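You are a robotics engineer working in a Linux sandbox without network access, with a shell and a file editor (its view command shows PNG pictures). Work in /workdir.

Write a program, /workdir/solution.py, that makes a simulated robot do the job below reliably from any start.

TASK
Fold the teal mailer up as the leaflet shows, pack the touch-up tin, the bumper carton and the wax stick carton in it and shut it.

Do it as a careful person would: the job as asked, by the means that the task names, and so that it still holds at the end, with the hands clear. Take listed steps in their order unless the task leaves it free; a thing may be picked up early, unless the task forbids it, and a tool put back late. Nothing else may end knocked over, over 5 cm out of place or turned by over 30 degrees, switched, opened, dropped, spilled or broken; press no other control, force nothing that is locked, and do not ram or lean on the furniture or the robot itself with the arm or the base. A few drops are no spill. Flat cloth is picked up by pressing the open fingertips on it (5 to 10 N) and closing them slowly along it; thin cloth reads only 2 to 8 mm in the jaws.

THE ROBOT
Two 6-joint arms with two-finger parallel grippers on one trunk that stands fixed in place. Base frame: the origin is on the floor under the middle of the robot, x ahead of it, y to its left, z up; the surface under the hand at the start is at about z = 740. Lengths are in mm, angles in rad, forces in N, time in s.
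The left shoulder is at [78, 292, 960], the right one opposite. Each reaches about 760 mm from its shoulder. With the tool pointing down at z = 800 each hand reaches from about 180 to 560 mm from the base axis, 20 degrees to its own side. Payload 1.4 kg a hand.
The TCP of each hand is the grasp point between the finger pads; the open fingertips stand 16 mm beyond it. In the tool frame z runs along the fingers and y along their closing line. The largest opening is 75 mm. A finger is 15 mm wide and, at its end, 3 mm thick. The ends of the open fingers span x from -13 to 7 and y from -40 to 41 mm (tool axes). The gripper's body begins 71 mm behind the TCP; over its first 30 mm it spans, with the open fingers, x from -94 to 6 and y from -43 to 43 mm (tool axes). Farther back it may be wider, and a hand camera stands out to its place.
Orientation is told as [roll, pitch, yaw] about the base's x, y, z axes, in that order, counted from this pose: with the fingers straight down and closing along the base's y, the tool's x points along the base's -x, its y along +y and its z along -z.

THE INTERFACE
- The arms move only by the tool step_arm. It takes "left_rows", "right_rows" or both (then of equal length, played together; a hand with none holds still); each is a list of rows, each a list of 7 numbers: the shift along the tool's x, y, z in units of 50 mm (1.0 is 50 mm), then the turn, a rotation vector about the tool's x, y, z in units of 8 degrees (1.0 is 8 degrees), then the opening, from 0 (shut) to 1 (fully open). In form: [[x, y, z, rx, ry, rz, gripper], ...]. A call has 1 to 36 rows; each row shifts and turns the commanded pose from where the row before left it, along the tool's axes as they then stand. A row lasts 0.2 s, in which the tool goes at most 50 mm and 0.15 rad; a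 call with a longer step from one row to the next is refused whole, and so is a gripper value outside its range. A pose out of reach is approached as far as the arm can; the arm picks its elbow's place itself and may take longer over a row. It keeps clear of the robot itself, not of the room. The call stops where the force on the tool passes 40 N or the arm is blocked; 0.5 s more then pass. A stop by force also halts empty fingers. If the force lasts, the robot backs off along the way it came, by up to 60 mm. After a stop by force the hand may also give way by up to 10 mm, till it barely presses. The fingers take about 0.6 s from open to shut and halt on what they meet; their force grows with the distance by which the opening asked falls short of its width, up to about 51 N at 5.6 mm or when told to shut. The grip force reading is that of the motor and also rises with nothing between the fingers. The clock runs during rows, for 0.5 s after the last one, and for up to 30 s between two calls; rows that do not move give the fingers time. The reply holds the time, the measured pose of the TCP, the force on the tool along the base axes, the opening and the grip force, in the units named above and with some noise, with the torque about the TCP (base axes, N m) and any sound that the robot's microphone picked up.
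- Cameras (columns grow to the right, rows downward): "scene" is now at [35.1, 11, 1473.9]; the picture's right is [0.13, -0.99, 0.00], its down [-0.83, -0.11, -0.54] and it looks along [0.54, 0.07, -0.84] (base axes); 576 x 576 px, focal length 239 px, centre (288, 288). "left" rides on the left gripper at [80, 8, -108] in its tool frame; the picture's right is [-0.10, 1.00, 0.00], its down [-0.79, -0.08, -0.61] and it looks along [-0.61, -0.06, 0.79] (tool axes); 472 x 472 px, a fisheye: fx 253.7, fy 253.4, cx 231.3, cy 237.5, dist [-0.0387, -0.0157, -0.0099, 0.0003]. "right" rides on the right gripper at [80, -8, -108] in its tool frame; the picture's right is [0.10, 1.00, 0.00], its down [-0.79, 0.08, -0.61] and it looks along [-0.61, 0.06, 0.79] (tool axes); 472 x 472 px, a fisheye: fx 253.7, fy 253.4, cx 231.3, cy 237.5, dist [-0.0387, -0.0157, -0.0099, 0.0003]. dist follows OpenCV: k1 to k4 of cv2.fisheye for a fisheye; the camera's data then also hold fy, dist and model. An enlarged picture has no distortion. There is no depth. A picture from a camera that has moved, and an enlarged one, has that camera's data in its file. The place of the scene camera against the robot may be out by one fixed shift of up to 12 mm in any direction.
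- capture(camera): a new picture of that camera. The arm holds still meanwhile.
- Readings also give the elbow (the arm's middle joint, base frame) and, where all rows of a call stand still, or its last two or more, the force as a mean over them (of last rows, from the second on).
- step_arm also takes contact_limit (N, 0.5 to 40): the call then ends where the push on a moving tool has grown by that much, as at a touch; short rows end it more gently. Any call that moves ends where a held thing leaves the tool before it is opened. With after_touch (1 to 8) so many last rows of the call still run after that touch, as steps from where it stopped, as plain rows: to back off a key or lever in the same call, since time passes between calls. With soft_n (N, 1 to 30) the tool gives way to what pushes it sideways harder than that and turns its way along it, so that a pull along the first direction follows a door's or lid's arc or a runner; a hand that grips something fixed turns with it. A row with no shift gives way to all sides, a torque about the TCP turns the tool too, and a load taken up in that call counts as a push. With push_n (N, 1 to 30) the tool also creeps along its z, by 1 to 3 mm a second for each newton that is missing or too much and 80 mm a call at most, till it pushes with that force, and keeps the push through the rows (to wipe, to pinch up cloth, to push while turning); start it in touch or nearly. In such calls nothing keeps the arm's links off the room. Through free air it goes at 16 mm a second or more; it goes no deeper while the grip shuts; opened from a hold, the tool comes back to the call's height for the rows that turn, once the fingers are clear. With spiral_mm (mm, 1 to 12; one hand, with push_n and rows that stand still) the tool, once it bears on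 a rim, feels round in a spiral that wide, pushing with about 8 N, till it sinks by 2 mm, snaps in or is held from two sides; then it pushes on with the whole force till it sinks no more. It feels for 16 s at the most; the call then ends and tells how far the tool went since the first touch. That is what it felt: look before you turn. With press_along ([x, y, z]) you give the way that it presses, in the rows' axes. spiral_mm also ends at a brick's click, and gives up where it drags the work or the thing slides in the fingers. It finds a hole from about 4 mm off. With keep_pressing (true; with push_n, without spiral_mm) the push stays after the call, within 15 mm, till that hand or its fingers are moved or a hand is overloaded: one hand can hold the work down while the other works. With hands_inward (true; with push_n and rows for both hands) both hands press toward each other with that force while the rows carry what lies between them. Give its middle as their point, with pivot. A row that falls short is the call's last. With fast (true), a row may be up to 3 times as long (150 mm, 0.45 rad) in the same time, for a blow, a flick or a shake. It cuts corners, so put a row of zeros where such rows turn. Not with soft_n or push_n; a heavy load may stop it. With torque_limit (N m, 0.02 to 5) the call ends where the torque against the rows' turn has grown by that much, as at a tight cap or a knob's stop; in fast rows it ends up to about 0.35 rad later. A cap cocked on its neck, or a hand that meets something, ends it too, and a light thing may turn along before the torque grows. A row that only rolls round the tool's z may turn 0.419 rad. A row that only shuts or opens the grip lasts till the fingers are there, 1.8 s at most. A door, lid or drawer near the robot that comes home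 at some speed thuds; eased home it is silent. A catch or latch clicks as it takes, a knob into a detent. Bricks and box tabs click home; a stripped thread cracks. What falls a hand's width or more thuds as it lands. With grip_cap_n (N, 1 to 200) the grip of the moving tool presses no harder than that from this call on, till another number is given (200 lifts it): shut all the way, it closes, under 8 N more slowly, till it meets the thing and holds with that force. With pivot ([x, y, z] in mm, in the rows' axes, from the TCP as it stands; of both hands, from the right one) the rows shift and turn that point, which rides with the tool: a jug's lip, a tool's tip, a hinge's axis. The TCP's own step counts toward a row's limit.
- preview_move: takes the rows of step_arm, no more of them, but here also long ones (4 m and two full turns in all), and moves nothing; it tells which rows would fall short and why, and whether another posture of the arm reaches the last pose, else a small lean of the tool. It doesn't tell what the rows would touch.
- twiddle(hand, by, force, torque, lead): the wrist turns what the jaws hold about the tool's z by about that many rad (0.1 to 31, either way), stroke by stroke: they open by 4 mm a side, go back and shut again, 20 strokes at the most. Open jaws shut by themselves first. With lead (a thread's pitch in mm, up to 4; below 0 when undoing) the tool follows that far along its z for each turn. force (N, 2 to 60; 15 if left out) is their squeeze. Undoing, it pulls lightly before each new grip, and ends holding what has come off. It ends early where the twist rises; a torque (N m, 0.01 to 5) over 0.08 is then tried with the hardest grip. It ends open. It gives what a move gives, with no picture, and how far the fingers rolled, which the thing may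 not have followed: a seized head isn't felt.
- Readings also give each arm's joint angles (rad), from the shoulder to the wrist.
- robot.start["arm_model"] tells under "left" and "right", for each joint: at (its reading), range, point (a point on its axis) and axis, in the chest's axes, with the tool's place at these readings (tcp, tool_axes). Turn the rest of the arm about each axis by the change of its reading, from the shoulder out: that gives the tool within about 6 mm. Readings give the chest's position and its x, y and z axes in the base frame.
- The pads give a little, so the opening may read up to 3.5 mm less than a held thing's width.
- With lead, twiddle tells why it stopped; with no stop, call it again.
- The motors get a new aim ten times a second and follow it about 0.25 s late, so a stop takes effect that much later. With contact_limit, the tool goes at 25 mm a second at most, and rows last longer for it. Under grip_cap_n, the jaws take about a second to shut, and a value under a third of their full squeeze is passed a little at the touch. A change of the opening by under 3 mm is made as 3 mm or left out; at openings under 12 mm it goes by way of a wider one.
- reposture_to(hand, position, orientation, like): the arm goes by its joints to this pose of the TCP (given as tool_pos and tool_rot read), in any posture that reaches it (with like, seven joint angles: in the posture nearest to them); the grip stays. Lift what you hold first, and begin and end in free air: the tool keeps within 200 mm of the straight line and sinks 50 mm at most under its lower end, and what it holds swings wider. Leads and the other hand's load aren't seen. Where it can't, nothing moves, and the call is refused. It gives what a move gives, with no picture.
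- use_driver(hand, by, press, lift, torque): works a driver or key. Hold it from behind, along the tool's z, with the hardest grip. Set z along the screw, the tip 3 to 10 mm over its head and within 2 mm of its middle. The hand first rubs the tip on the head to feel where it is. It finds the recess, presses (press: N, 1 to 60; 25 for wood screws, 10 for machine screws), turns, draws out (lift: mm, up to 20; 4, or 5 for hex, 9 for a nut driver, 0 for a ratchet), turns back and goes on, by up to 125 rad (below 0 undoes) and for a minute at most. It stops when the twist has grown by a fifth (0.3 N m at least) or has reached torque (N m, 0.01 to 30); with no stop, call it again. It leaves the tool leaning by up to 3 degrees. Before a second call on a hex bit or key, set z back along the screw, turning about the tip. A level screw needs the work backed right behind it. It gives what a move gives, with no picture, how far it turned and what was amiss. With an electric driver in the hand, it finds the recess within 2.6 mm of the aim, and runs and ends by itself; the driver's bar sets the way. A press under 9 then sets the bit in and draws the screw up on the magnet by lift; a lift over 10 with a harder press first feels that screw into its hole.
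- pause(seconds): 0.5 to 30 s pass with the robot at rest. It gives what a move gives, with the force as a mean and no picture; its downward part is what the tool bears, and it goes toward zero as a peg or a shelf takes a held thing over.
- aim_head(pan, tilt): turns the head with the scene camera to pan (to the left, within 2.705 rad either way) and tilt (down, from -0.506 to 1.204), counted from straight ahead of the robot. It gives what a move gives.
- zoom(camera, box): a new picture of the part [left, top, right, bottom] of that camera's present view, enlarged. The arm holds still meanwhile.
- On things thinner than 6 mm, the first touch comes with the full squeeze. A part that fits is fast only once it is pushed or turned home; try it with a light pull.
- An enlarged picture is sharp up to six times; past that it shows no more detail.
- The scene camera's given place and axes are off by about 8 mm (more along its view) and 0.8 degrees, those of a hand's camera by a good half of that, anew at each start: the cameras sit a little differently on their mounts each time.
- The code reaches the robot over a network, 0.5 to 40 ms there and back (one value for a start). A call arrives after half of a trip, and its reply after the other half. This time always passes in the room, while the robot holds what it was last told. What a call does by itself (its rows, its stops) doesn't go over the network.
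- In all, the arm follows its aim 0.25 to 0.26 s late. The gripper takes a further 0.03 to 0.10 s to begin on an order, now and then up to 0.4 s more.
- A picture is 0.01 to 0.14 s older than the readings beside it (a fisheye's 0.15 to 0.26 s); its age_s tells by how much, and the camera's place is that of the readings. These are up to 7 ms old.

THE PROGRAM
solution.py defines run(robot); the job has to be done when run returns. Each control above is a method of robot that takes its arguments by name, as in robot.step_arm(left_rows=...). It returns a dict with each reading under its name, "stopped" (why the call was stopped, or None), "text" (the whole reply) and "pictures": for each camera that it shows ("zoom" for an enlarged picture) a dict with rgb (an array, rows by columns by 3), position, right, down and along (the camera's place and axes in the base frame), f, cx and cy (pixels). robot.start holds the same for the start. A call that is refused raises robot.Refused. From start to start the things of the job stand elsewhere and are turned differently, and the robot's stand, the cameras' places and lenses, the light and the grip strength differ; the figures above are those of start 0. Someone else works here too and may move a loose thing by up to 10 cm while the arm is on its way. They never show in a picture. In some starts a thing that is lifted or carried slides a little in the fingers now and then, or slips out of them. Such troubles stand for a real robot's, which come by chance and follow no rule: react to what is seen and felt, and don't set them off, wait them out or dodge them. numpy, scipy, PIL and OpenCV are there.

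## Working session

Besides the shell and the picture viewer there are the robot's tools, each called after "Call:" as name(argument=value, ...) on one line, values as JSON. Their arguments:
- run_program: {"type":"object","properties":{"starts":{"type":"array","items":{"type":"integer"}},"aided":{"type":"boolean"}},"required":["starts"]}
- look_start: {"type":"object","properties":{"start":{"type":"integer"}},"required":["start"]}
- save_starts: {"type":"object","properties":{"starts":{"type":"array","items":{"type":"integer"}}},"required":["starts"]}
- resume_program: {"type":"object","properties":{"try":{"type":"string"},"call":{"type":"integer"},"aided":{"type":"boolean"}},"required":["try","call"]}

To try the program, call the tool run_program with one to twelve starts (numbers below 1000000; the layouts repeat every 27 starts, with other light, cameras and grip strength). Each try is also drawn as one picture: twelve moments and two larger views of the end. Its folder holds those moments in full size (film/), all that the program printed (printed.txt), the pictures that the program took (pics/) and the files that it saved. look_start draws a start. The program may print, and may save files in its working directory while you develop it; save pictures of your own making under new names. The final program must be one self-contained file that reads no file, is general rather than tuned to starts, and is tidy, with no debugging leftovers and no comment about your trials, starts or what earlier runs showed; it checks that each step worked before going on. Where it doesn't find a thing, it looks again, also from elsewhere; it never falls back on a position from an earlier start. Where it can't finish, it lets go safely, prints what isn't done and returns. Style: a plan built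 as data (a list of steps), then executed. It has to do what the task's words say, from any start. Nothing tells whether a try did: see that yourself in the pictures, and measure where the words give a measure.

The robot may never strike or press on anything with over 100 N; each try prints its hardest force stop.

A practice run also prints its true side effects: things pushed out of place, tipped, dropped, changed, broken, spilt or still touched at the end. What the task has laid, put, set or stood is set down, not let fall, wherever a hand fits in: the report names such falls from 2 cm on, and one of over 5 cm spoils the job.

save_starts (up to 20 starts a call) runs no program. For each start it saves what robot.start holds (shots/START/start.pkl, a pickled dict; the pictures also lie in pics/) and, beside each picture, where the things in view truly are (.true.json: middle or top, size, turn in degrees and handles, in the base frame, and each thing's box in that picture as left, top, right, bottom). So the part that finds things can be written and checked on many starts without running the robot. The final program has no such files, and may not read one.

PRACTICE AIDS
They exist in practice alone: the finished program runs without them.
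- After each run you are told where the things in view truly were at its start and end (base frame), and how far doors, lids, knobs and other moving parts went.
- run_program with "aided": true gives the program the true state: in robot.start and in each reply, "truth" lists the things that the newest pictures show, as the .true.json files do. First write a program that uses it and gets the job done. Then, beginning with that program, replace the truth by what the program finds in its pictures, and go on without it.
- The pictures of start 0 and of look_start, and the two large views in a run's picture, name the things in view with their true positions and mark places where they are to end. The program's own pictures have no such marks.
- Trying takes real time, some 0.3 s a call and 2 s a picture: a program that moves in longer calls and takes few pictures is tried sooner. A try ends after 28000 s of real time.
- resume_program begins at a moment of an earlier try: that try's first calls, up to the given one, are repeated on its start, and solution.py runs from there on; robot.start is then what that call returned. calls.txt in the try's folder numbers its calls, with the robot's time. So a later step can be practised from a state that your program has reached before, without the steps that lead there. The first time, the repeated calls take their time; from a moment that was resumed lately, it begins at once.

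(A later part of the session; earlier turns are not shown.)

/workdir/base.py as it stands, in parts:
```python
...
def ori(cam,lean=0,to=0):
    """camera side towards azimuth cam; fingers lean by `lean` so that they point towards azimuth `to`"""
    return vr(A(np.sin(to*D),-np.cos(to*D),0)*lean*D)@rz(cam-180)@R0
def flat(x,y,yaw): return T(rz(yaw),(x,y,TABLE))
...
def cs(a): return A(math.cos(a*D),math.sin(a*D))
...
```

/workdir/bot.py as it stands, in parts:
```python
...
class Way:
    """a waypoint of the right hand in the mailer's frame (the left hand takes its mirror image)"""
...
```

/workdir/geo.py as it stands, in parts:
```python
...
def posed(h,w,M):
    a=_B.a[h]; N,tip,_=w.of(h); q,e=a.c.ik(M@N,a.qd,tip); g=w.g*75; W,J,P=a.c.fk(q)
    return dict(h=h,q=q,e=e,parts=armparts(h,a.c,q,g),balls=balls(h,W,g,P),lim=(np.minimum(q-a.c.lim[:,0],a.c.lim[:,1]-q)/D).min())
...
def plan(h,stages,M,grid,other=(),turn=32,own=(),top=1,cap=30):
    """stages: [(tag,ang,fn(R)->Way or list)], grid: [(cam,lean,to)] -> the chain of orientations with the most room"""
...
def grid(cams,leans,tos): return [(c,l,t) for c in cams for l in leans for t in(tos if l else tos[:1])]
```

```bash
cd /workdir; cat base.py card.py
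```

```text
import math, re, itertools, pickle, time
import cv2, numpy as np
from PIL import Image
from scipy.linalg import block_diag
from scipy.ndimage import map_coordinates
from scipy.optimize import least_squares
from scipy.spatial.transform import Rotation as Rot
np.set_printoptions(precision=1,suppress=True,linewidth=170,legacy='1.25')
D=np.pi/180; HANDS=('left','right'); SIDE={'left':-1,'right':1}; OTHER={'left':'right','right':'left'}; R0=np.diag([-1.,1.,-1.]); TABLE=740
inv=np.linalg.inv; norm=np.linalg.norm
def A(*x): return np.array(x,float)
def rv(R): return Rot.from_matrix(R).as_rotvec()
def vr(v): return Rot.from_rotvec(v).as_matrix()
def rz(a): return vr(A(0,0,a*D))
def ry(a): return vr(A(0,a*D,0))
def rx(a): return vr(A(a*D,0,0))
def rpy(r): return Rot.from_euler('xyz',r).as_matrix()@R0
def T(R=np.eye(3),p=(0,0,0)):
    M=np.eye(4); M[:3,:3]=R; M[:3,3]=p; return M
def ap(M,P): return np.asarray(P,float)@M[:3,:3].T+M[:3,3]
def mix(M,N,t): return T(M[:3,:3]@vr(t*rv(M[:3,:3].T@N[:3,:3])),M[:3,3]+t*(N[:3,3]-M[:3,3]))
def ori(cam,lean=0,to=0):
    """camera side towards azimuth cam; fingers lean by `lean` so that they point towards azimuth `to`"""
    return vr(A(np.sin(to*D),-np.cos(to*D),0)*lean*D)@rz(cam-180)@R0
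def flat(x,y,yaw): return T(rz(yaw),(x,y,TABLE))
def yaw_of(M): return math.atan2(M[1,0],M[0,0])/D
DESK=flat(0,0,-90)
def skew(a): return np.array([[0,-a[2],a[1]],[a[2],0,-a[0]],[-a[1],a[0],0]])
def wrap(a): return (a+180)%360-180
def level(M): return flat(M[0,3],M[1,3],yaw_of(M))
def cs(a): return A(math.cos(a*D),math.sin(a*D))
def rodr(a,t):
    K=skew(a)
    return np.eye(3)+np.sin(t)*K+(1-np.cos(t))*K@K
class Chain:
    def __init__(s,m,chest=(0,0,960)):
        s.keep=k=[i for i,r in enumerate(m['range']) if r[1]>r[0]]
        s.q0=np.array(m['at'])[k]; s.lim=np.array(m['range'])[k]
        s.pt=np.array(m['point'])[k]+chest; s.ax=np.array(m['axis'])[k]; s.ax/=norm(s.ax,axis=1)[:,None]
        s.tcp=np.array(m['tcp'])+chest; s.R=Rot.from_matrix(np.array(m['tool_axes']).T).as_matrix()
        s.safe=(s.lim[:,0]+A(3,3,27,3,3,3)*D,s.lim[:,1]-3*D); s.bias=np.zeros(6); s.shift=np.zeros(3)
    def fk(s,q):
        R=np.eye(3); t=s.shift; ax=[];P=[]
        for a,p,d in zip(s.ax,s.pt,q+s.bias-s.q0):
            ax.append(R@a); P.append(R@p+t)
            r=rodr(a,d); t=t+R@(p-r@p); R=R@r
        p=R@s.tcp+t; ax=np.array(ax); P=np.array(P)
        return T(R@s.R,p),np.vstack([np.cross(ax,p-P).T,ax.T]),P
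    def ik(s,M,q,tip=(0,0,0),clip=True):
        """joint angles for the pose M; where it is out of reach, the point tip keeps its place and the tool leans"""
        q=np.array(q,float); w=A(1,1,1,40,40,40); lo,hi=s.safe if clip else (q-9,q+9); goal=ap(M,tip); q=np.clip(q,lo,hi)
        for i in range(60):
            N,J,_=s.fk(q); p=ap(N,tip); e=np.r_[goal-p,rv(M[:3,:3]@N[:3,:3].T)]
            J=np.vstack([J[:3]-skew(p-N[:3,3])@J[3:],J[3:]])*w[:,None]; free=np.ones(6,bool)
            for k in range(4):
                F=J*free; d=np.linalg.solve(F.T@F+np.eye(6),F.T@(w*e)); stuck=(q<=lo)&(d<0)|(q>=hi)&(d>0)
                if not stuck.any(): break
                free&=~stuck
            q=np.clip(q+d*min(1,.3/(np.abs(d).max()+1e-12)),lo,hi)
            if np.abs(d).max()<1e-4: break
        return q,norm(e*A(1,1,1,1/D,1/D,1/D))
class Cam:
    def __init__(s,pic):
        s.pic=pic; s.p=np.array(pic['position'],float)
        s.R=Rot.from_matrix(np.array([pic['right'],pic['down'],pic['along']],float).T).as_matrix()
        s.f=np.array([pic['f'],pic.get('fy',pic['f'])]); s.c=np.array([pic['cx'],pic['cy']]); s.k=pic.get('dist')
    def pix(s,X):
        if s.k is None: return s.c+s.f*X[...,:2]/np.maximum(X[...,2:],1)
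        r=norm(X[...,:2],axis=-1,keepdims=True)+1e-9; t=np.arctan2(r,X[...,2:]); k=s.k; t2=np.minimum(t,1.3)**2
        return s.c+s.f*X[...,:2]/r*t*(1+t2*(k[0]+t2*(k[1]+t2*(k[2]+t2*k[3]))))
    def proj(s,P): return s.pix((P-s.p)@s.R)
def boxp(x,y,z): return np.array(list(itertools.product(x,y,z)),float)
def cyl(a,b,r,n=8):
    a=A(*a);b=A(*b);d=(b-a)/norm(b-a);e=np.cross(d,A(.3,.5,.8));e/=norm(e);f=np.cross(d,e)
    return np.array([p+r*(np.cos(t)*e+np.sin(t)*f) for p in(a,b) for t in np.arange(n)*2*np.pi/n])
def handparts(h,gap):
    s=-SIDE[h]; o={}
    for m,n in((1,'f+'),(-1,'f-')):
        sec=[boxp(x,(0,t),(z,)) for x,t,z in(((-2,5),3,16),((-32,6),10,-28),((-62,6),24,-57))]
        for k in(0,1): o[n+str(k)]=(np.vstack(sec[k:k+2])+A(0,gap/2,0))*A(1,m,1)
        o[n+'2']=(boxp((-82,6),(0,24),(-57,-71))+A(0,gap/2,0))*A(1,m,1)
    o['rail']=boxp((-88,5),(-43,43),(-68,-88)); o['motor']=cyl((-43.5,0,-88),(-43.5,0,-190),29); o['lump']=boxp((-94,-65),(-13,13),(-85,-112))
    o['stalk']=cyl((-20,0,-132),(85,8*s,-118),6,4); o['cam']=boxp((-12,12),(-12,12),(-24,0))@ry(-37.7).T+A(80,8*s,-108)
    return o
def armparts(h,chain,q,gap):
    M,J,P=chain.fk(q); o={k:ap(M,v) for k,v in handparts(h,gap).items()}; ax=J[3:].T; w=ap(M,(-43.5,0,-185))
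    e=ax[4]*np.sign((w-P[3])@ax[4]); c=w+M[:3,2]*6
    o['wrist']=cyl(c+e*32,c+e*92,36); o['wrist2']=cyl(w-e*45,w+e*45,25); o['pitch']=cyl(P[3]-ax[3]*33,P[3]+ax[3]*33,33); o['fore']=cyl(P[2],P[3],30); o['upper']=cyl(P[1],P[2],35)
    return o
def _mirror(P): return [(-u,v) for u,v in P[::-1]]
def _both(P): return P+_mirror(P)
# name: (parent, point on the crease, direction from the crease into the panel, outline in the flat blank)
PANELS={'base':(None,(0,0),(0,1),_both([(103.4,-56.4),(103.4,56.5)])),
 'front':('base',(0,-56.4),(0,-1),[(0,-114.5)]+_both([(6,-116),(10,-120),(11,-125.3),(100,-125.3),(100,-56.4)])),
 'back':('base',(0,56.5),(0,1),_both([(100,56.5),(100,125.5)])),
 'lid':('back',(0,125.5),(0,1),_both([(92.4,125.5),(92.4,235)])),
 'tuck':('lid',(0,235),(0,1),_both([(88,235),(88,276),(86,285.5),(81,292.5),(74,296.5),(66,298)]))}
for _s,_n in((1,'right'),(-1,'left')):
    for _k,_p,_u,_o in(('front ear','front',100,[(100,-123.5),(129,-121.5),(153,-107),(153,-64),(149.5,-60.3),(100,-60.3)]),
            ('back ear','back',100,[(100,60.3),(149.5,60.3),(153,64),(153,107),(129,121.5),(100,123.5)]),
            ('outer','base',103.4,[(103.4,-57),(110,-58),(172.2,-58),(172.2,58),(110,58),(103.4,57)]),
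            ('top',_n+' outer',172.2,[(172.2,-56),(179.2,-54),(179.2,54),(172.2,56)]),
            ('inner',_n+' top',179.2,[(179.2,-54),(247.5,-51),(247.5,-42),(251,-40),(251,-20),(247.5,-18),(247.5,18),(251,20),(251,40),(247.5,42),(247.5,51),(179.2,54)]),
            ('wing','lid',92.4,[(92.4,128),(100,128.8),(110,132.6),(120,138.3),(130,146.8),(140,157.5),(152.5,174),(152.5,207.5),(92.4,229)])):
        PANELS[_n+' '+_k]=(_p,(_s*_u,0),(_s,0),_o if _s>0 else _mirror(_o))
MID=1.35
def fold(ang):
    """pose of each panel in the mailer frame: maps flat points (u,v,0 = middle of the card)"""
    X={}
    for n,(p,o,d,_) in PANELS.items():
        if p is None: X[n]=T(p=(0,0,MID)); continue
        R=vr(A(d[1],-d[0],0)*ang.get(n,0)*D); o=A(*o,0); X[n]=X[p]@T(R,o-R@o)
    return X
def short(name):
    return name.replace('teal mailer ','').replace('wall top','top').replace(' wall','').replace('lid wing','wing').replace(' flap','')
```

```bash
cd /workdir; cat geo.py d5.py d6.py tr.py; ls start0/pics; ls runs/064_start0 | head -50
```

```text
import os,sys
_cwd=os.getcwd(); os.chdir('/tmp')
for _f in 'base card track mount bot steps dev'.split(): exec(compile(open(f'/workdir/{_f}.py').read(),_f,'exec'))
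os.chdir(_cwd); log=print
from scipy.spatial import ConvexHull
START=pickle.load(open('/workdir/shots/0/start.pkl','rb'))
def _grid():
    G={}
    for n,(p,o,d,P) in PANELS.items():
        P=np.array(P,np.float32); g=np.array([(u,v) for u in np.arange(P[:,0].min(),P[:,0].max(),5) for v in np.arange(P[:,1].min(),P[:,1].max(),5) if cv2.pointPolygonTest(P,(float(u),float(v)),False)>0]).reshape(-1,2)
        e=np.vstack([np.linspace(a,b,int(np.linalg.norm(a-b)/2)+2) for a,b in zip(P,np.roll(P,1,0))]); g=np.vstack([g,e]); G[n]=np.c_[g,np.zeros(len(g))]
    return G
GRID=_grid()
def clearance(parts,M,ang,lim=8):
    X=fold(ang); o={}
    for k,V in parts.items():
        E=ConvexHull(V).equations; lo=V.min(0)-lim-2; hi=V.max(0)+lim+2
        if V[:,2].min()-740<lim and k[0]+k[-1]!='f0': o[k,'table']=V[:,2].min()-740
        for n,G in GRID.items():
            P=ap(M@X[n],G); P=P[((P>lo)&(P<hi)).all(1)]
            if len(P):
                d=(P@E[:,:3].T+E[:,3]).max(1).min()-MID
                if d<lim: o[k,n]=d
    return o
_bx=np.load('/workdir/balls.npy')
def balls(h,M,gap,P):
    C=[];R=[]; s=1 if h=='left' else -1
    for i,t in enumerate(_bx[:36].reshape(9,4)):
        if t[3]<0: continue
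        for m in((1,-1) if i>=4 else (s,)): C.append(ap(M,(t[0],m*(t[1]+(gap/2 if i>=7 else 0)),t[2]))); R.append(t[3])
    for t in(0,.2,.4,.6): C.append(P[3]*(1-t)+P[2]*t); R.append(_bx[36] if t==0 else _bx[37])
    return np.array(C+[P[4],(P[4]+P[3])/2]),np.array(R+[_bx[38],_bx[39]])
def selfgap(B):
    o={}
    for h,(C,R) in B.items():
        dx=C[:,0]-168; dz=C[:,2]-860; o['body '+h[0]]=(np.where((dx>0)&(dz>0),np.hypot(dx,dz),np.maximum(dx,dz))-R).min()
    if len(B)==2:
        (C,R),(E,S)=B.values(); o['arms']=(np.linalg.norm(C[:,None]-E,axis=2)-R[:,None]-S).min()
    return o
def faces(M,ang,hands):
    F=[]
    if M is not None:
        for n,X in fold(ang).items(): F.append((ap(M@X,np.c_[PANELS[n][3],np.zeros(len(PANELS[n][3]))]),(40,190,170),True))
    for h,parts in hands.items():
        for k,V in parts.items():
            for t in ConvexHull(V).simplices: F.append((V[t],(220,130,90) if h=='right' else (120,140,230),False))
    return F
def draw(F,c,az,el,half=220,S=400,text=''):
    w=-A(np.cos(az*D)*np.cos(el*D),np.sin(az*D)*np.cos(el*D),np.sin(el*D)); r=A(-np.sin(az*D),np.cos(az*D),0); R=np.array([r,np.cross(w,r),w])
    img=np.full((S,S,3),245,np.uint8); Z=np.full((S,S),1e9); yy,xx=np.mgrid[:S,:S]
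    for V,col,edge in F:
        Q=(V-c)@R.T*S/2/half+A(S/2,S/2,0); n=np.cross(Q-Q.mean(0),np.roll(Q,1,0)-Q.mean(0)).sum(0); n/=np.linalg.norm(n)+1e-9
        m=np.zeros((S,S),np.uint8); pts=np.round(Q[:,:2]).astype(np.int32); cv2.fillPoly(m,[pts],1)
        if edge: cv2.polylines(m,[pts],True,2)
        i=np.nonzero(m); z=np.clip(Q[0,2]-((xx[i]-Q[0,0])*n[0]+(yy[i]-Q[0,1])*n[1])/(n[2]+1e-9),Q[:,2].min(),Q[:,2].max())-(m[i]==2)
        k=z<Z[i]; i=(i[0][k],i[1][k]); Z[i]=z[k]; img[i]=np.where((m[i]==2)[:,None],20,A(*col)*(.45+.55*abs(n@A(.35,.45,.82))))
    cv2.putText(img,text,(3,14),0,.45,(0,0,0)); return img
def sheet(imgs,cols,path='/tmp/a.png'):
    imgs=list(imgs); imgs+=[np.zeros_like(imgs[0])]*(-len(imgs)%cols)
    Image.fromarray(np.vstack([np.hstack(imgs[i:i+cols]) for i in range(0,len(imgs),cols)])).save(path)

class Fake:
    """follows every command exactly"""
    start=START
    def step_arm(s,**k): return s.pause()
    def pause(s,**k): return {'stopped':None}
FRAMES=[]
def dry(fn,M=flat(375,0,-90),ang={},pre=None,every=2,lim=4,ok=()):
    global planned,tell,snap,save
    b=Bot(Fake()); b.place(M); b.ang.update(ang); worst={}; cnt=[0]
    def take(r):
        b.n+=1
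        for a in b.a.values(): a.q=a.qd; a.gap=a.g*75
    def check(b):
        cnt[0]+=1
        if cnt[0]%every: return
        B={}
        for h,a in b.a.items():
            W,J,P=a.c.fk(a.qd); B[h]=balls(h,W,a.g*75,P); parts=armparts(h,a.c,a.qd,a.g*75)
            for (k,n),d in clearance(parts,b.M,b.ang,lim).items():
                if not(k[0]+k[-1]=='f0' and (n in ok or n.split(' ',1)[-1] in ok)): worst[h[0]+':'+k+'/'+abbr(n)]=min(d,worst.get(h[0]+':'+k+'/'+abbr(n),99))
            m=np.minimum(a.qd-a.c.lim[:,0],a.c.lim[:,1]-a.qd)/D
            if m.min()<5: k=f'{h[0]}:J{m.argmin()+1}'; worst[k]=min(m.min(),worst.get(k,99))
            x=max(V[:,0].max() for V in parts.values())
            if x>600: worst[h[0]+':far']=max(x,worst.get(h[0]+':far',0))
        for k,d in selfgap(B).items():
            if d<20: worst[k]=min(d,worst.get(k,99))
    def shot(tag): FRAMES.append((tag,faces(b.M,b.ang,{h:{k:v for k,v in armparts(h,a.c,a.qd,a.g*75).items() if k!='upper'} for h,a in b.a.items()}),b.M))
    def tell_(b,tag='',*h):
        if worst: print(tag,*[f'{k}={d:.0f}' for k,d in worst.items()])
        worst.clear(); shot(str(tag))
    b.take=take; b.picture=lambda h:None; b.sight=lambda h,tag='',**k:tell_(b,'see '+tag); tell=tell_; snap=save=lambda *a,**k:None; planned=lambda b:None
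    if pre: pre(b)
    planned=check; fn(b); tell_(b,'end'); return b
def show(idx=None,az=140,el=25,cols=4,half=230,S=380,c=(0,0,90)):
    fr=FRAMES if idx is None else [FRAMES[i] for i in idx]
    sheet([draw(F,ap(M,c),az,el,half,S,t) for t,F,M in fr],cols)
_B=Bot(Fake())
def posed(h,w,M):
    a=_B.a[h]; N,tip,_=w.of(h); q,e=a.c.ik(M@N,a.qd,tip); g=w.g*75; W,J,P=a.c.fk(q)
    return dict(h=h,q=q,e=e,parts=armparts(h,a.c,q,g),balls=balls(h,W,g,P),lim=(np.minimum(q-a.c.lim[:,0],a.c.lim[:,1]-q)/D).min())
def room(p,M,ang,skip=(),lim=40):
    c=clearance(p['parts'],M,ang,lim); c={k:d for k,d in c.items() if not(k[0][0]+k[0][-1]=='f0' and (k[1] in skip or k[1].split(' ',1)[-1] in skip))}
    c['body','']=selfgap({p['h']:p['balls']})['body '+p['h'][0]]; k=min(c,key=c.get); return c[k],k[0]+'/'+abbr(k[1])
def apart(p,q): return selfgap({p['h']:p['balls'],q['h']:q['balls']})['arms']
def picture(ps,M,ang,tag=''): FRAMES.append((tag,faces(M,ang,{p['h']:{k:v for k,v in p['parts'].items() if k!='upper'} for p in ps}),M))
def plan(h,stages,M,grid,other=(),turn=32,own=(),top=1,cap=30):
    """stages: [(tag,ang,fn(R)->Way or list)], grid: [(cam,lean,to)] -> the chain of orientations with the most room"""
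    Rs=[ori(*g) for g in grid]; Q=Rot.from_matrix(np.array(Rs)).as_quat(); dist=2*np.arccos(np.clip(np.abs(Q@Q.T),0,1))/D; S=[]; why=[]
    for tag,an,fn in stages:
        s=[];w=[]
        for R in Rs:
            p=posed(h,fn(R),M)
            if p['e']>1: s.append(-99); w.append('reach'); continue
            c=clearance(p['parts'],M,an,cap); c={k[0]+'/'+abbr(k[1]):(d*3+cap*.8 if k[1].split(' ',1)[-1] in own and k[0][0]+k[0][-1]=='f0' or k[1] in own and k[0][0]+k[0][-1]=='f0' else d*1.5 if k[0][0]+k[0][-1]=='f0' else d) for k,d in c.items()}
            c['body']=selfgap({h:p['balls']})['body '+h[0]]; c['lim']=p['lim']*2; c['cap']=cap
            for o in other: c['arms']=min(apart(p,o)/1.5,c.get('arms',99))
            k=min(c,key=c.get); s.append(c[k]); w.append(k)
        S.append(s); why.append(w)
    S=np.array(S); cost=np.exp(-S/5); V=cost[0]; back=[]
    for c in cost[1:]:
        X=V[:,None]+np.where(dist>turn,1e9,dist*1e-4); back.append(X.argmin(0)); V=X.min(0)+c
    for j in np.argsort(V)[:top]:
        path=[j]
        for B in back[::-1]: path.insert(0,B[path[0]])
        print(*[f'{st[0]}:{grid[i]} {S[n,i]:.0f} {why[n][i]};' for n,(st,i) in enumerate(zip(stages,path))])
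    return [grid[i] for i in path]
def grid(cams,leans,tos): return [(c,l,t) for c in cams for l in leans for t in(tos if l else tos[:1])]
from tr import *
def prof(parts,M,ang,n):
    G=GRID[n]; P=ap(M@fold(ang)[n],G); d=np.min([(P@E[:,:3].T+E[:,3]).max(1) for E in [ConvexHull(V).equations for k,V in parts.items() if k[0]=='f' and k!='fore']],0)-MID; z=np.abs(G[:,1])-56.4
    return ' '.join(f'{lo}:{d[(z>=lo)&(z<lo+10)].min():.0f}@{np.abs(G[(z>=lo)&(z<lo+10)][d[(z>=lo)&(z<lo+10)].argmin(),0])-100:.0f}' for lo in range(10,70,10))
if __name__=='__main__':
  M=flat(385,0,-90)
  for wall,sv,z in(('front',-1,21),('back',1,29)):
    for e in(0,30,60,90,140):
        an={'back':78,'front':78,f'right {wall} ear':e}; X=fold(an)[f'right {wall} ear']; r=np.interp(e,(0,90,140),(44,33,42)); R=ori(*[np.interp(e,(0,45,90,150),c) for c in zip(*EAR_POSES[wall])])
        p=posed('right',Way(ap(X,(100+r,sv*(56.4+z),-MID-4)),R,0),M); print(wall,e,prof(p['parts'],M,an,f'right {wall} ear'))
from geo import *
import geo
an={'back':78,'front':95,'right wing':29,'right front ear':-38,'left front ear':-38,'right back ear':76}
def pre(b): anchor(b,'left',(50,-3),ori(0,26,180),42); b.go('right',Way((230,0,190),ori(300,30,180)))
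dry(lambda b:fold_ear(b,'right','front'),flat(389,0,-90),an,pre,ok=('base',),lim=5)
print('---')
an={'back':70,'front':88,'right wing':29,'left inner':20,'right inner':20,**{f'{h} {w} ear':76 for h in HANDS for w in('front','back')}}
def pre(b): b.go('both',Way((230,0,190),ori(300,30,180)))
FRAMES.clear()
dry(lambda b:(hold_lid(b,'right'),roll_side(b,'left',first=True)),flat(385,0,-90),an,pre,ok=('base','inner','outer'),lim=3)
n=len(FRAMES); show([i for i,f in enumerate(FRAMES) if f[0] in('see lid','lid held','90','180')],az=170,el=25,cols=2,half=300,S=540)
import geo; from geo import *
import glob
def trace_of(run=None): return pickle.load(open((run or sorted(glob.glob('/workdir/runs/*'))[-1])+'/trace.pkl','rb'))
def frame(t):
    H={}
    for h,(q,g,bias,shift) in t['q'].items():
        c=geo._B.a[h].c; c.bias,c.shift=bias,shift; H[h]={k:v for k,v in armparts(h,c,q,g).items() if k!='upper'}
    return H
if __name__=='__main__':
    lo,hi=int(sys.argv[1]),int(sys.argv[2])
    for t in trace_of():
        if lo<=t['n']<=hi:
            H=frame(t); print(t['n'],t['M'][:2,3],round(yaw_of(t['M'])),*[f"{h[0]}:{k}/{abbr(n)}={d:.0f}" for h in H for (k,n),d in clearance(H[h],t['M'],t['ang'],10).items()])
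            FRAMES.append((str(t['n']),faces(t['M'],t['ang'],H),t['M']))
    if len(sys.argv)>3: show(az=float(sys.argv[3]),el=float(sys.argv[4]),half=200)
000_left.json
000_left.png
000_right.json
000_right.png
000_scene.json
000_scene.png
c8.ck
c9.ck
calls.txt
film
film.png
log.txt
pics
printed.txt
solution.py
trace.pkl
v169.pkl
v169.png
v175.pkl
v175.png
v185.pkl
v185.png
v187.pkl
v187.png
v197.pkl
v197.png
v201.pkl
v201.png
v206.pkl
v206.png
v216.pkl
v216.png
v218.pkl
v218.png
v228.pkl
v228.png
v231.pkl
v231.png
v244.pkl
v244.png
v249.pkl
v249.png
v256.pkl
v256.png
v265.pkl
v265.png
```

```bash
cd /workdir; tail -2 runs/064_start0/calls.txt | cut -c1-150
cat > d7.py <<'E'
from geo import *
M=flat(402,0,-90)
o=posed('left',Way((210,0,2),ori(270),50/75),M)
def st(a,r,u):
    c,s=cs(a); return (f'{a}/{r}',{'back':a,'lid':8*(r>70),'right wing':30,**({'right back ear':-75,'left back ear':-75} if a>150 else {})},lambda R:Way((u,56.5+r*c+5*s,r*s-5*c),R,0))
G=grid(range(270,361,15),(0,15,30,45,56),range(135,256,20))
for u in(40,70):
    plan('right',[st(90,120,78),st(112,115,78),st(130,100,(78+u)/2),st(137,78,u),st(141,58,u),st(162,58,u)],M,G,[o],own=('back','lid'),top=2)
plan('right',[st(55,60,78),st(75,60,78),st(95,60,78),st(118,60,70),st(141,58,70),st(162,58,70)],M,G,[o],own=('back','lid'),top=2)
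E
time python3 d7.py
```

```text
264 425.9 s step_arm
265 425.9 s capture
90/120:(300, 56, 195) 14 f+0/rw; 112/115:(315, 45, 195) 18 f-0/rw; 130/100:(315, 30, 215) 30 f-0/rw; 137/78:(315, 15, 235) 30 f+0/lid; 141/58:(315, 15, 235) 26 f+1/lid; 162/58:(315, 0, 135) 28 f+0/back;
90/120:(300, 56, 195) 14 f+0/rw; 112/115:(315, 45, 195) 18 f-0/rw; 130/100:(315, 30, 215) 30 f-0/rw; 137/78:(300, 15, 235) 30 f+0/lid; 141/58:(300, 15, 235) 27 f-0/back; 162/58:(300, 0, 135) 28 f-0/back;
90/120:(300, 56, 195) 14 f+0/rw; 112/115:(315, 45, 195) 18 f-0/rw; 130/100:(345, 45, 215) 22 f+0/rw; 137/78:(345, 15, 215) 27 f+0/rw; 141/58:(345, 15, 235) 27 f+0/back; 162/58:(360, 0, 135) 27 f+0/rw;
90/120:(300, 56, 195) 14 f+0/rw; 112/115:(315, 45, 195) 18 f-0/rw; 130/100:(345, 45, 215) 22 f+0/rw; 137/78:(345, 30, 215) 26 f+0/rw; 141/58:(345, 30, 215) 27 f+1/rw; 162/58:(345, 0, 135) 26 f-1/rbe;
55/60:(360, 15, 135) 8 f-0/rw; 75/60:(360, 15, 135) -7 rail/rw; 95/60:(360, 30, 215) -3 rail/lid; 118/60:(345, 30, 215) 17 f+1/lid; 141/58:(345, 15, 235) 27 f+0/back; 162/58:(360, 0, 135) 27 f+0/rw;
55/60:(360, 15, 135) 8 f-0/rw; 75/60:(360, 15, 135) -7 rail/rw; 95/60:(360, 30, 215) -3 rail/lid; 118/60:(345, 30, 215) 17 f+1/lid; 141/58:(345, 30, 215) 27 f+1/rw; 162/58:(345, 0, 135) 26 f-1/rbe;
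real	0m42.481s
user	0m42.176s
sys	0m0.236s
```

```bash
cd /workdir; cat e22.py e24.py; cat runs/063_start0/log.txt | cut -c1-200; cat runs/064_start0/log.txt | cut -c1-170 | head -60
```

```text
def main(robot):
    b=load(robot,'/workdir/runs/045_start0/c7.ck'); h='right'; u=0
    anchor(b,'left',(174,2),ori(0,35,180),44,26,110)
    def W(a,off=0,f=0,r=50,**k):
        c,s=cs(a); off+=4.5; R=ori(350,np.interp(a,(60,140),(7,25)),np.interp(a,(60,140),(90,125)))
        return Way((u,-56.4-r*c-off*s,r*s-off*c),R,0,(0,f*s,f*c),**k)
    w=W(b.ang['front'],12); b.go(h,Way(w.p+A(0,0,110),w.R,0),Way(w.p+A(0,0,50),w.R),hold=2); b.sight(h,'front',front=8); now=b.ang['front']
    b.go(h,W(now,12,step=8),W(now))
    braced(b,h,*[W(a,f=3,step=10,ang={'front':a}) for a in np.linspace(now,140,8)[1:]]); b.picture(h); tell(b,140,h)
    for a,f in((145,6),(148,10),(151,15),(154,20),(157,26),(160,32)):
        b.go(h,W(a,f=f,ang={'front':a}),hold=2); b.picture(h); tell(b,f,h)
    snap(b,half=180)
    b.wait(8); b.picture(h); tell(b,'waited',h)
    b.go(h,W(155,f=15),W(150,f=6),W(145))
    braced(b,h,*[W(a,ang={'front':max(a,90)}) for a in np.linspace(145,72,7)[1:]]); w=W(72,5); b.go(h,Way(w.p+A(0,0,60),w.R),hold=2); b.sight(h,'rest',front=10); tell(b,'rest')
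def main(robot):
    b=load(robot,'/workdir/runs/060_start0/c10.ck')
    square(b,'left'); snap(b,(-60,0,50),160)
[151] see l anchor 154 0.8 [ 2.4 -1.2  0.6] lbe:0/-5
[152] held m[390, -6, 742]-85 | l [181.5  -4.8  -2.3] e[ 7.5 -6.8 -4.3] g44
[154] see r front 155 0.9 [-0.3 -3.6 -0.2] lbe:0/-5
[156] 90 m[390, -6, 742]-85 front=99 | r [-17.8 -51.9  58.2] e[2.2 9.  1.2] g0
[157] 140 m[390, -6, 742]-85 front=137 | r [-17.3 -16.6  41.2] e[ 2.7 -1.   1.1] g0
[158] 154 m[390, -6, 741]-85 front=150 lfe=-31 rfe=-31 | r [-16.7 -12.9  25.3] e[ 3.3 -3.6 -7.1] g0
[160] 29 166 [-0.5  0.2 20. ] m[390, -6, 741]-85 front=160 lfe=-65 rfe=-65 | r [-15.3 -11.1  15.6] e[  4.7  -2.9 -15.2] g0
[165] see r rest 195 0.72 [ 1.6  1.7 -0.1] lbe:0/-5
[165] rest m[390, -6, 742]-85 front=96 lfe=-41 rfe=-41
SAVED c7 166
[169] see l anchor 123 0.81 [ 2.6 -1.9 -1.9] lbe:0/-5 rbe:0/-5
[170] held m[390, -6, 741]-85 back=77 | l [54.6  1.6 -0.1] e[ 4.6 -0.4 -2.1] g35
UNREACH right 3 [ -4.7  67.8  55.9  70.   31.6 -24.4]
[172] see r ear 255 0.89 [0.3 1.  3.1] lbe:0/-5
[172] over m[390, -6, 741]-85 | r [186.3  78.3  57.4] e[-4.7 -2.8 -0.3] g0
[175] 50.0 m[390, -6, 741]-85 rbe=45 | r [132.8  39.9  33.2] e[ 4.3  1.4 -2.3] g0
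[177] 90 m[390, -6, 741]-85 | r [108.7  30.3  35.1] e[ 3.4 -1.  -2.2] g0
[179] 142 m[390, -6, 741]-85 back=68 | r [72.1 32.8 35.8] e[ 1.9 -1.3 -0.8] g0
[182] see r rest 288 0.84 [-2.3 -1.5  2.7] lbe:0/-5
[182] rest m[390, -6, 741]-85 rbe=76
[184] see r ear 205 0.82 [1.8 2.1 0.8] lbe:0/-5
[184] over m[390, -6, 741]-85 | r [ 165.3 -101.6   59.2] e[-0.7 -0.9  1.2] g0
[187] 9.605900486536818 m[390, -6, 741]-85 front=103 rfe=9 | r [143.9 -57.8  29.6] e[ 0.8 -5.7  6.6] g0
[189] 90 m[405, 6, 742]-76 back=69 front=104 | r [117.  -22.7  21.8] e[11.6 -1.5  2.3] g0
[191] 142 m[413, 13, 742]-70 front=103 | r [ 81.9 -23.   15.5] e[11.7  1.1 -4.3] g0
[194] see r rest 58 0.16 [0. 0. 0.] back:68/70 rfe:81/-1 lbe:0/-5
TROUBLE lost sight of the mailer
[169] see l anchor 118 0.82 [ 2.5 -1.5 -1.9] lbe:0/-5 rbe:0/-5
[173] held m[386, -6, 741]-84 back=77 front=86 | l [ 54.3 -10.3  -1.6] e[ 4.3 -5.3 -3.6] g68
UNREACH right 3 [ -4.7  67.8  56.   70.   31.6 -24.4]
[175] see r ear 244 0.95 [1.9 1.7 2.6] lbe:0/-5
[175] over m[386, -6, 741]-84 | r [187.7  80.6  57.6] e[-4.8 -1.3  0.5] g0
[178] 50.0 m[386, -6, 741]-84 back=78 rbe=46 | r [132.6  38.4  35.3] e[4.2 0.2 0. ] g0
[180] 90 m[386, -6, 741]-84 | r [108.6  30.5  36. ] e[ 3.3 -0.5 -1.1] g0
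[182] 142 m[386, -6, 741]-84 back=68 | r [72.1 31.9 34.8] e[ 1.9 -2.  -1.6] g0
[185] see r rest 289 0.83 [-3.1 -1.   3.5] lbe:0/-5
[185] rest m[386, -6, 741]-84 rbe=76
[187] see r ear 200 0.82 [1.6 2.6 0.4] lbe:0/-5
[187] over m[386, -6, 741]-84 | r [ 164.9 -105.7   50.5] e[-0.7 -1.6  0.8] g0
[190] 9.414737909533955 m[386, -6, 741]-84 rfe=22 | r [143.3 -54.8  27. ] e[0.2 1.2 3.6] g0
[192] 90 m[386, -6, 741]-84 rfe=82 | r [106.9 -25.7  24.5] e[ 1.6 -0.9 -0.8] g0
[194] 142 m[386, -6, 741]-84 rfe=138 | r [ 70.4 -24.7  25.6] e[0.2 3.  0.5] g0
[197] see r rest 280 0.87 [-1.3 -2.2 -0.4] rfe:81/79 lbe:0/-5
[197] rest m[386, -6, 741]-84 rfe=79
[201] see r anchor 153 0.78 [ 3.4  2.2 -1.2] lbe:0/-5
[204] held m[385, -6, 741]-85 front=84 | r [53.8 -9.5 -0.2] e[ 3.8 -4.5 -2.2] g68
[206] see l ear 222 0.93 [ 0.8 -1.4  1.6]
[206] over m[385, -6, 741]-85 | l [189.7  79.1  51.8] e[-1.8 -2.9 -0.7] g0
[209] 50.0 m[385, -6, 741]-85 back=75 lbe=44 | l [132.4  44.   33.9] e[ 4.  0. -4.] g0
[211] 90 m[385, -6, 741]-85 lbe=83 | l [108.7  35.9  38.4] e[ 3.4 -1.3 -2.3] g0
[213] 142 m[385, -6, 741]-85 back=66 | l [73.5 38.7 39.2] e[ 3.3 -1.1 -0.4] g0
[216] see l rest 206 0.82 [-2.8 -2.7  0.2]
[216] rest m[385, -6, 741]-85 lbe=77
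!! 217  left hand out of reach, approa:row 9 (row 9: the arm would meet the robot's body; short by 12.0 mm and 0.017 rad)
[218] see l ear 182 0.85 [7.  7.4 1. ] front:86/84 lfe:-43/-41
[218] over m[385, -6, 741]-85 | l [223.  -99.8  80.7] e[-0.  0.  0.] g0
!! 219  left hand out of reach, approa:row 1 (row 1: the arm would meet the robot's body; short by 12.0 mm and 0.017 rad)
!! 220  left hand out of reach, approa:row 1 (row 1: the arm would meet the robot's body; short by 8.0 mm and 0.017 rad)
[221] 9.899279483280658 m[385, -6, 741]-85 | l [ 222.  -100.1   80.4] e[-0.  0.  0.] g0
!! 222  left hand out of reach, approa:row 1 (row 1: the arm would meet the robot's body; short by 8.0 mm and 0.017 rad)
[223] 90 m[385, -6, 741]-85 | l [ 222.  -100.    80.3] e[-0.  0.  0.] g0
!! 224  left hand out of reach, approa:row 2 (row 2: the arm would meet the robot's body; short by 6.0 mm and 0.0 rad)
[225] 142 m[385, -6, 741]-85 | l [213.8 -96.1  77.5] e[-0.  0.  0.] g0
!! 227  left hand out of reach, approa:row 1 (row 1: the arm would meet the robot's body; short by 9.0 mm and 0.0 rad)
[228] see l rest 173 0.83 [-4.8 -3.9  0. ] lfe:81/-41
[228] rest m[385, -6, 741]-85
SAVED c8 228
[231] see l lift 107 0.65 [-3.  -2.4  0.1] lfe:81/-41
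[231] bend 0 m[385, -6, 741]-85
[233] in m[385, -6, 741]-85 | l [241.5  -5.8   1. ] e[-6.  -0.8  1.9] g75
[236] 21 m[385, -6, 741]-85 li=10 lt=10 | l [237.4  -5.2  28. ] e[-5.2 -0.2  1.3] g75
[238] 43 m[385, -6, 741]-85 li=24 lt=15 | l [226.8  -5.5  47.4] e[-2.1 -0.5 -1.3] g65
[240] 64 m[385, -6, 741]-85 li=50 lt=11 | l [208.4  -5.4  63.7] e[ 0.4 -0.4 -0.5] g55
[244] see l lift 132 0.61 [-0.   1.3 -0.7] lfe:81/-41
[244] bend 28 m[385, -6, 741]-85 li=25 lt=-1
SAVED c9 247
UNREACH right 7 [ -1.5  56.3  56.8  85.   20.6 -92.4]
[249] see r lid 216 0.82 [-3.   4.4 -0.6] lfe:81/-41
UNREACH right 3 [  8.1  64.7  50.2  77.3  17.4 -76.6]
[254] lid held m[378, -5, 750]-85 tilt9 lid=12 rw=4 | r [ 81.9 109.2 104.3] e[ 1.9  5.1 -9.4] g2
[256] see l wall 126 0.5 [ 1.2 -7.9 -1.6] rw:0/4 lfe:81/-41 lid:4/13 li:31/25 back:63/66
[263] pushed m[366, -13, 750]-85 tilt9 back=56 front=89 lfe=-43 lid=20 | l [ 90.8 -65.6  50.3] e[ 0.8  0.5 -0. ] g0
[265] see l rest 99 0.36 [0. 0. 0.] rw:0/4 lfe:81/-43 lid:4/21 lo:-1/1 li:31/25 back:63/54 front:82/79
TROUBLE lost sight of the mailer
```

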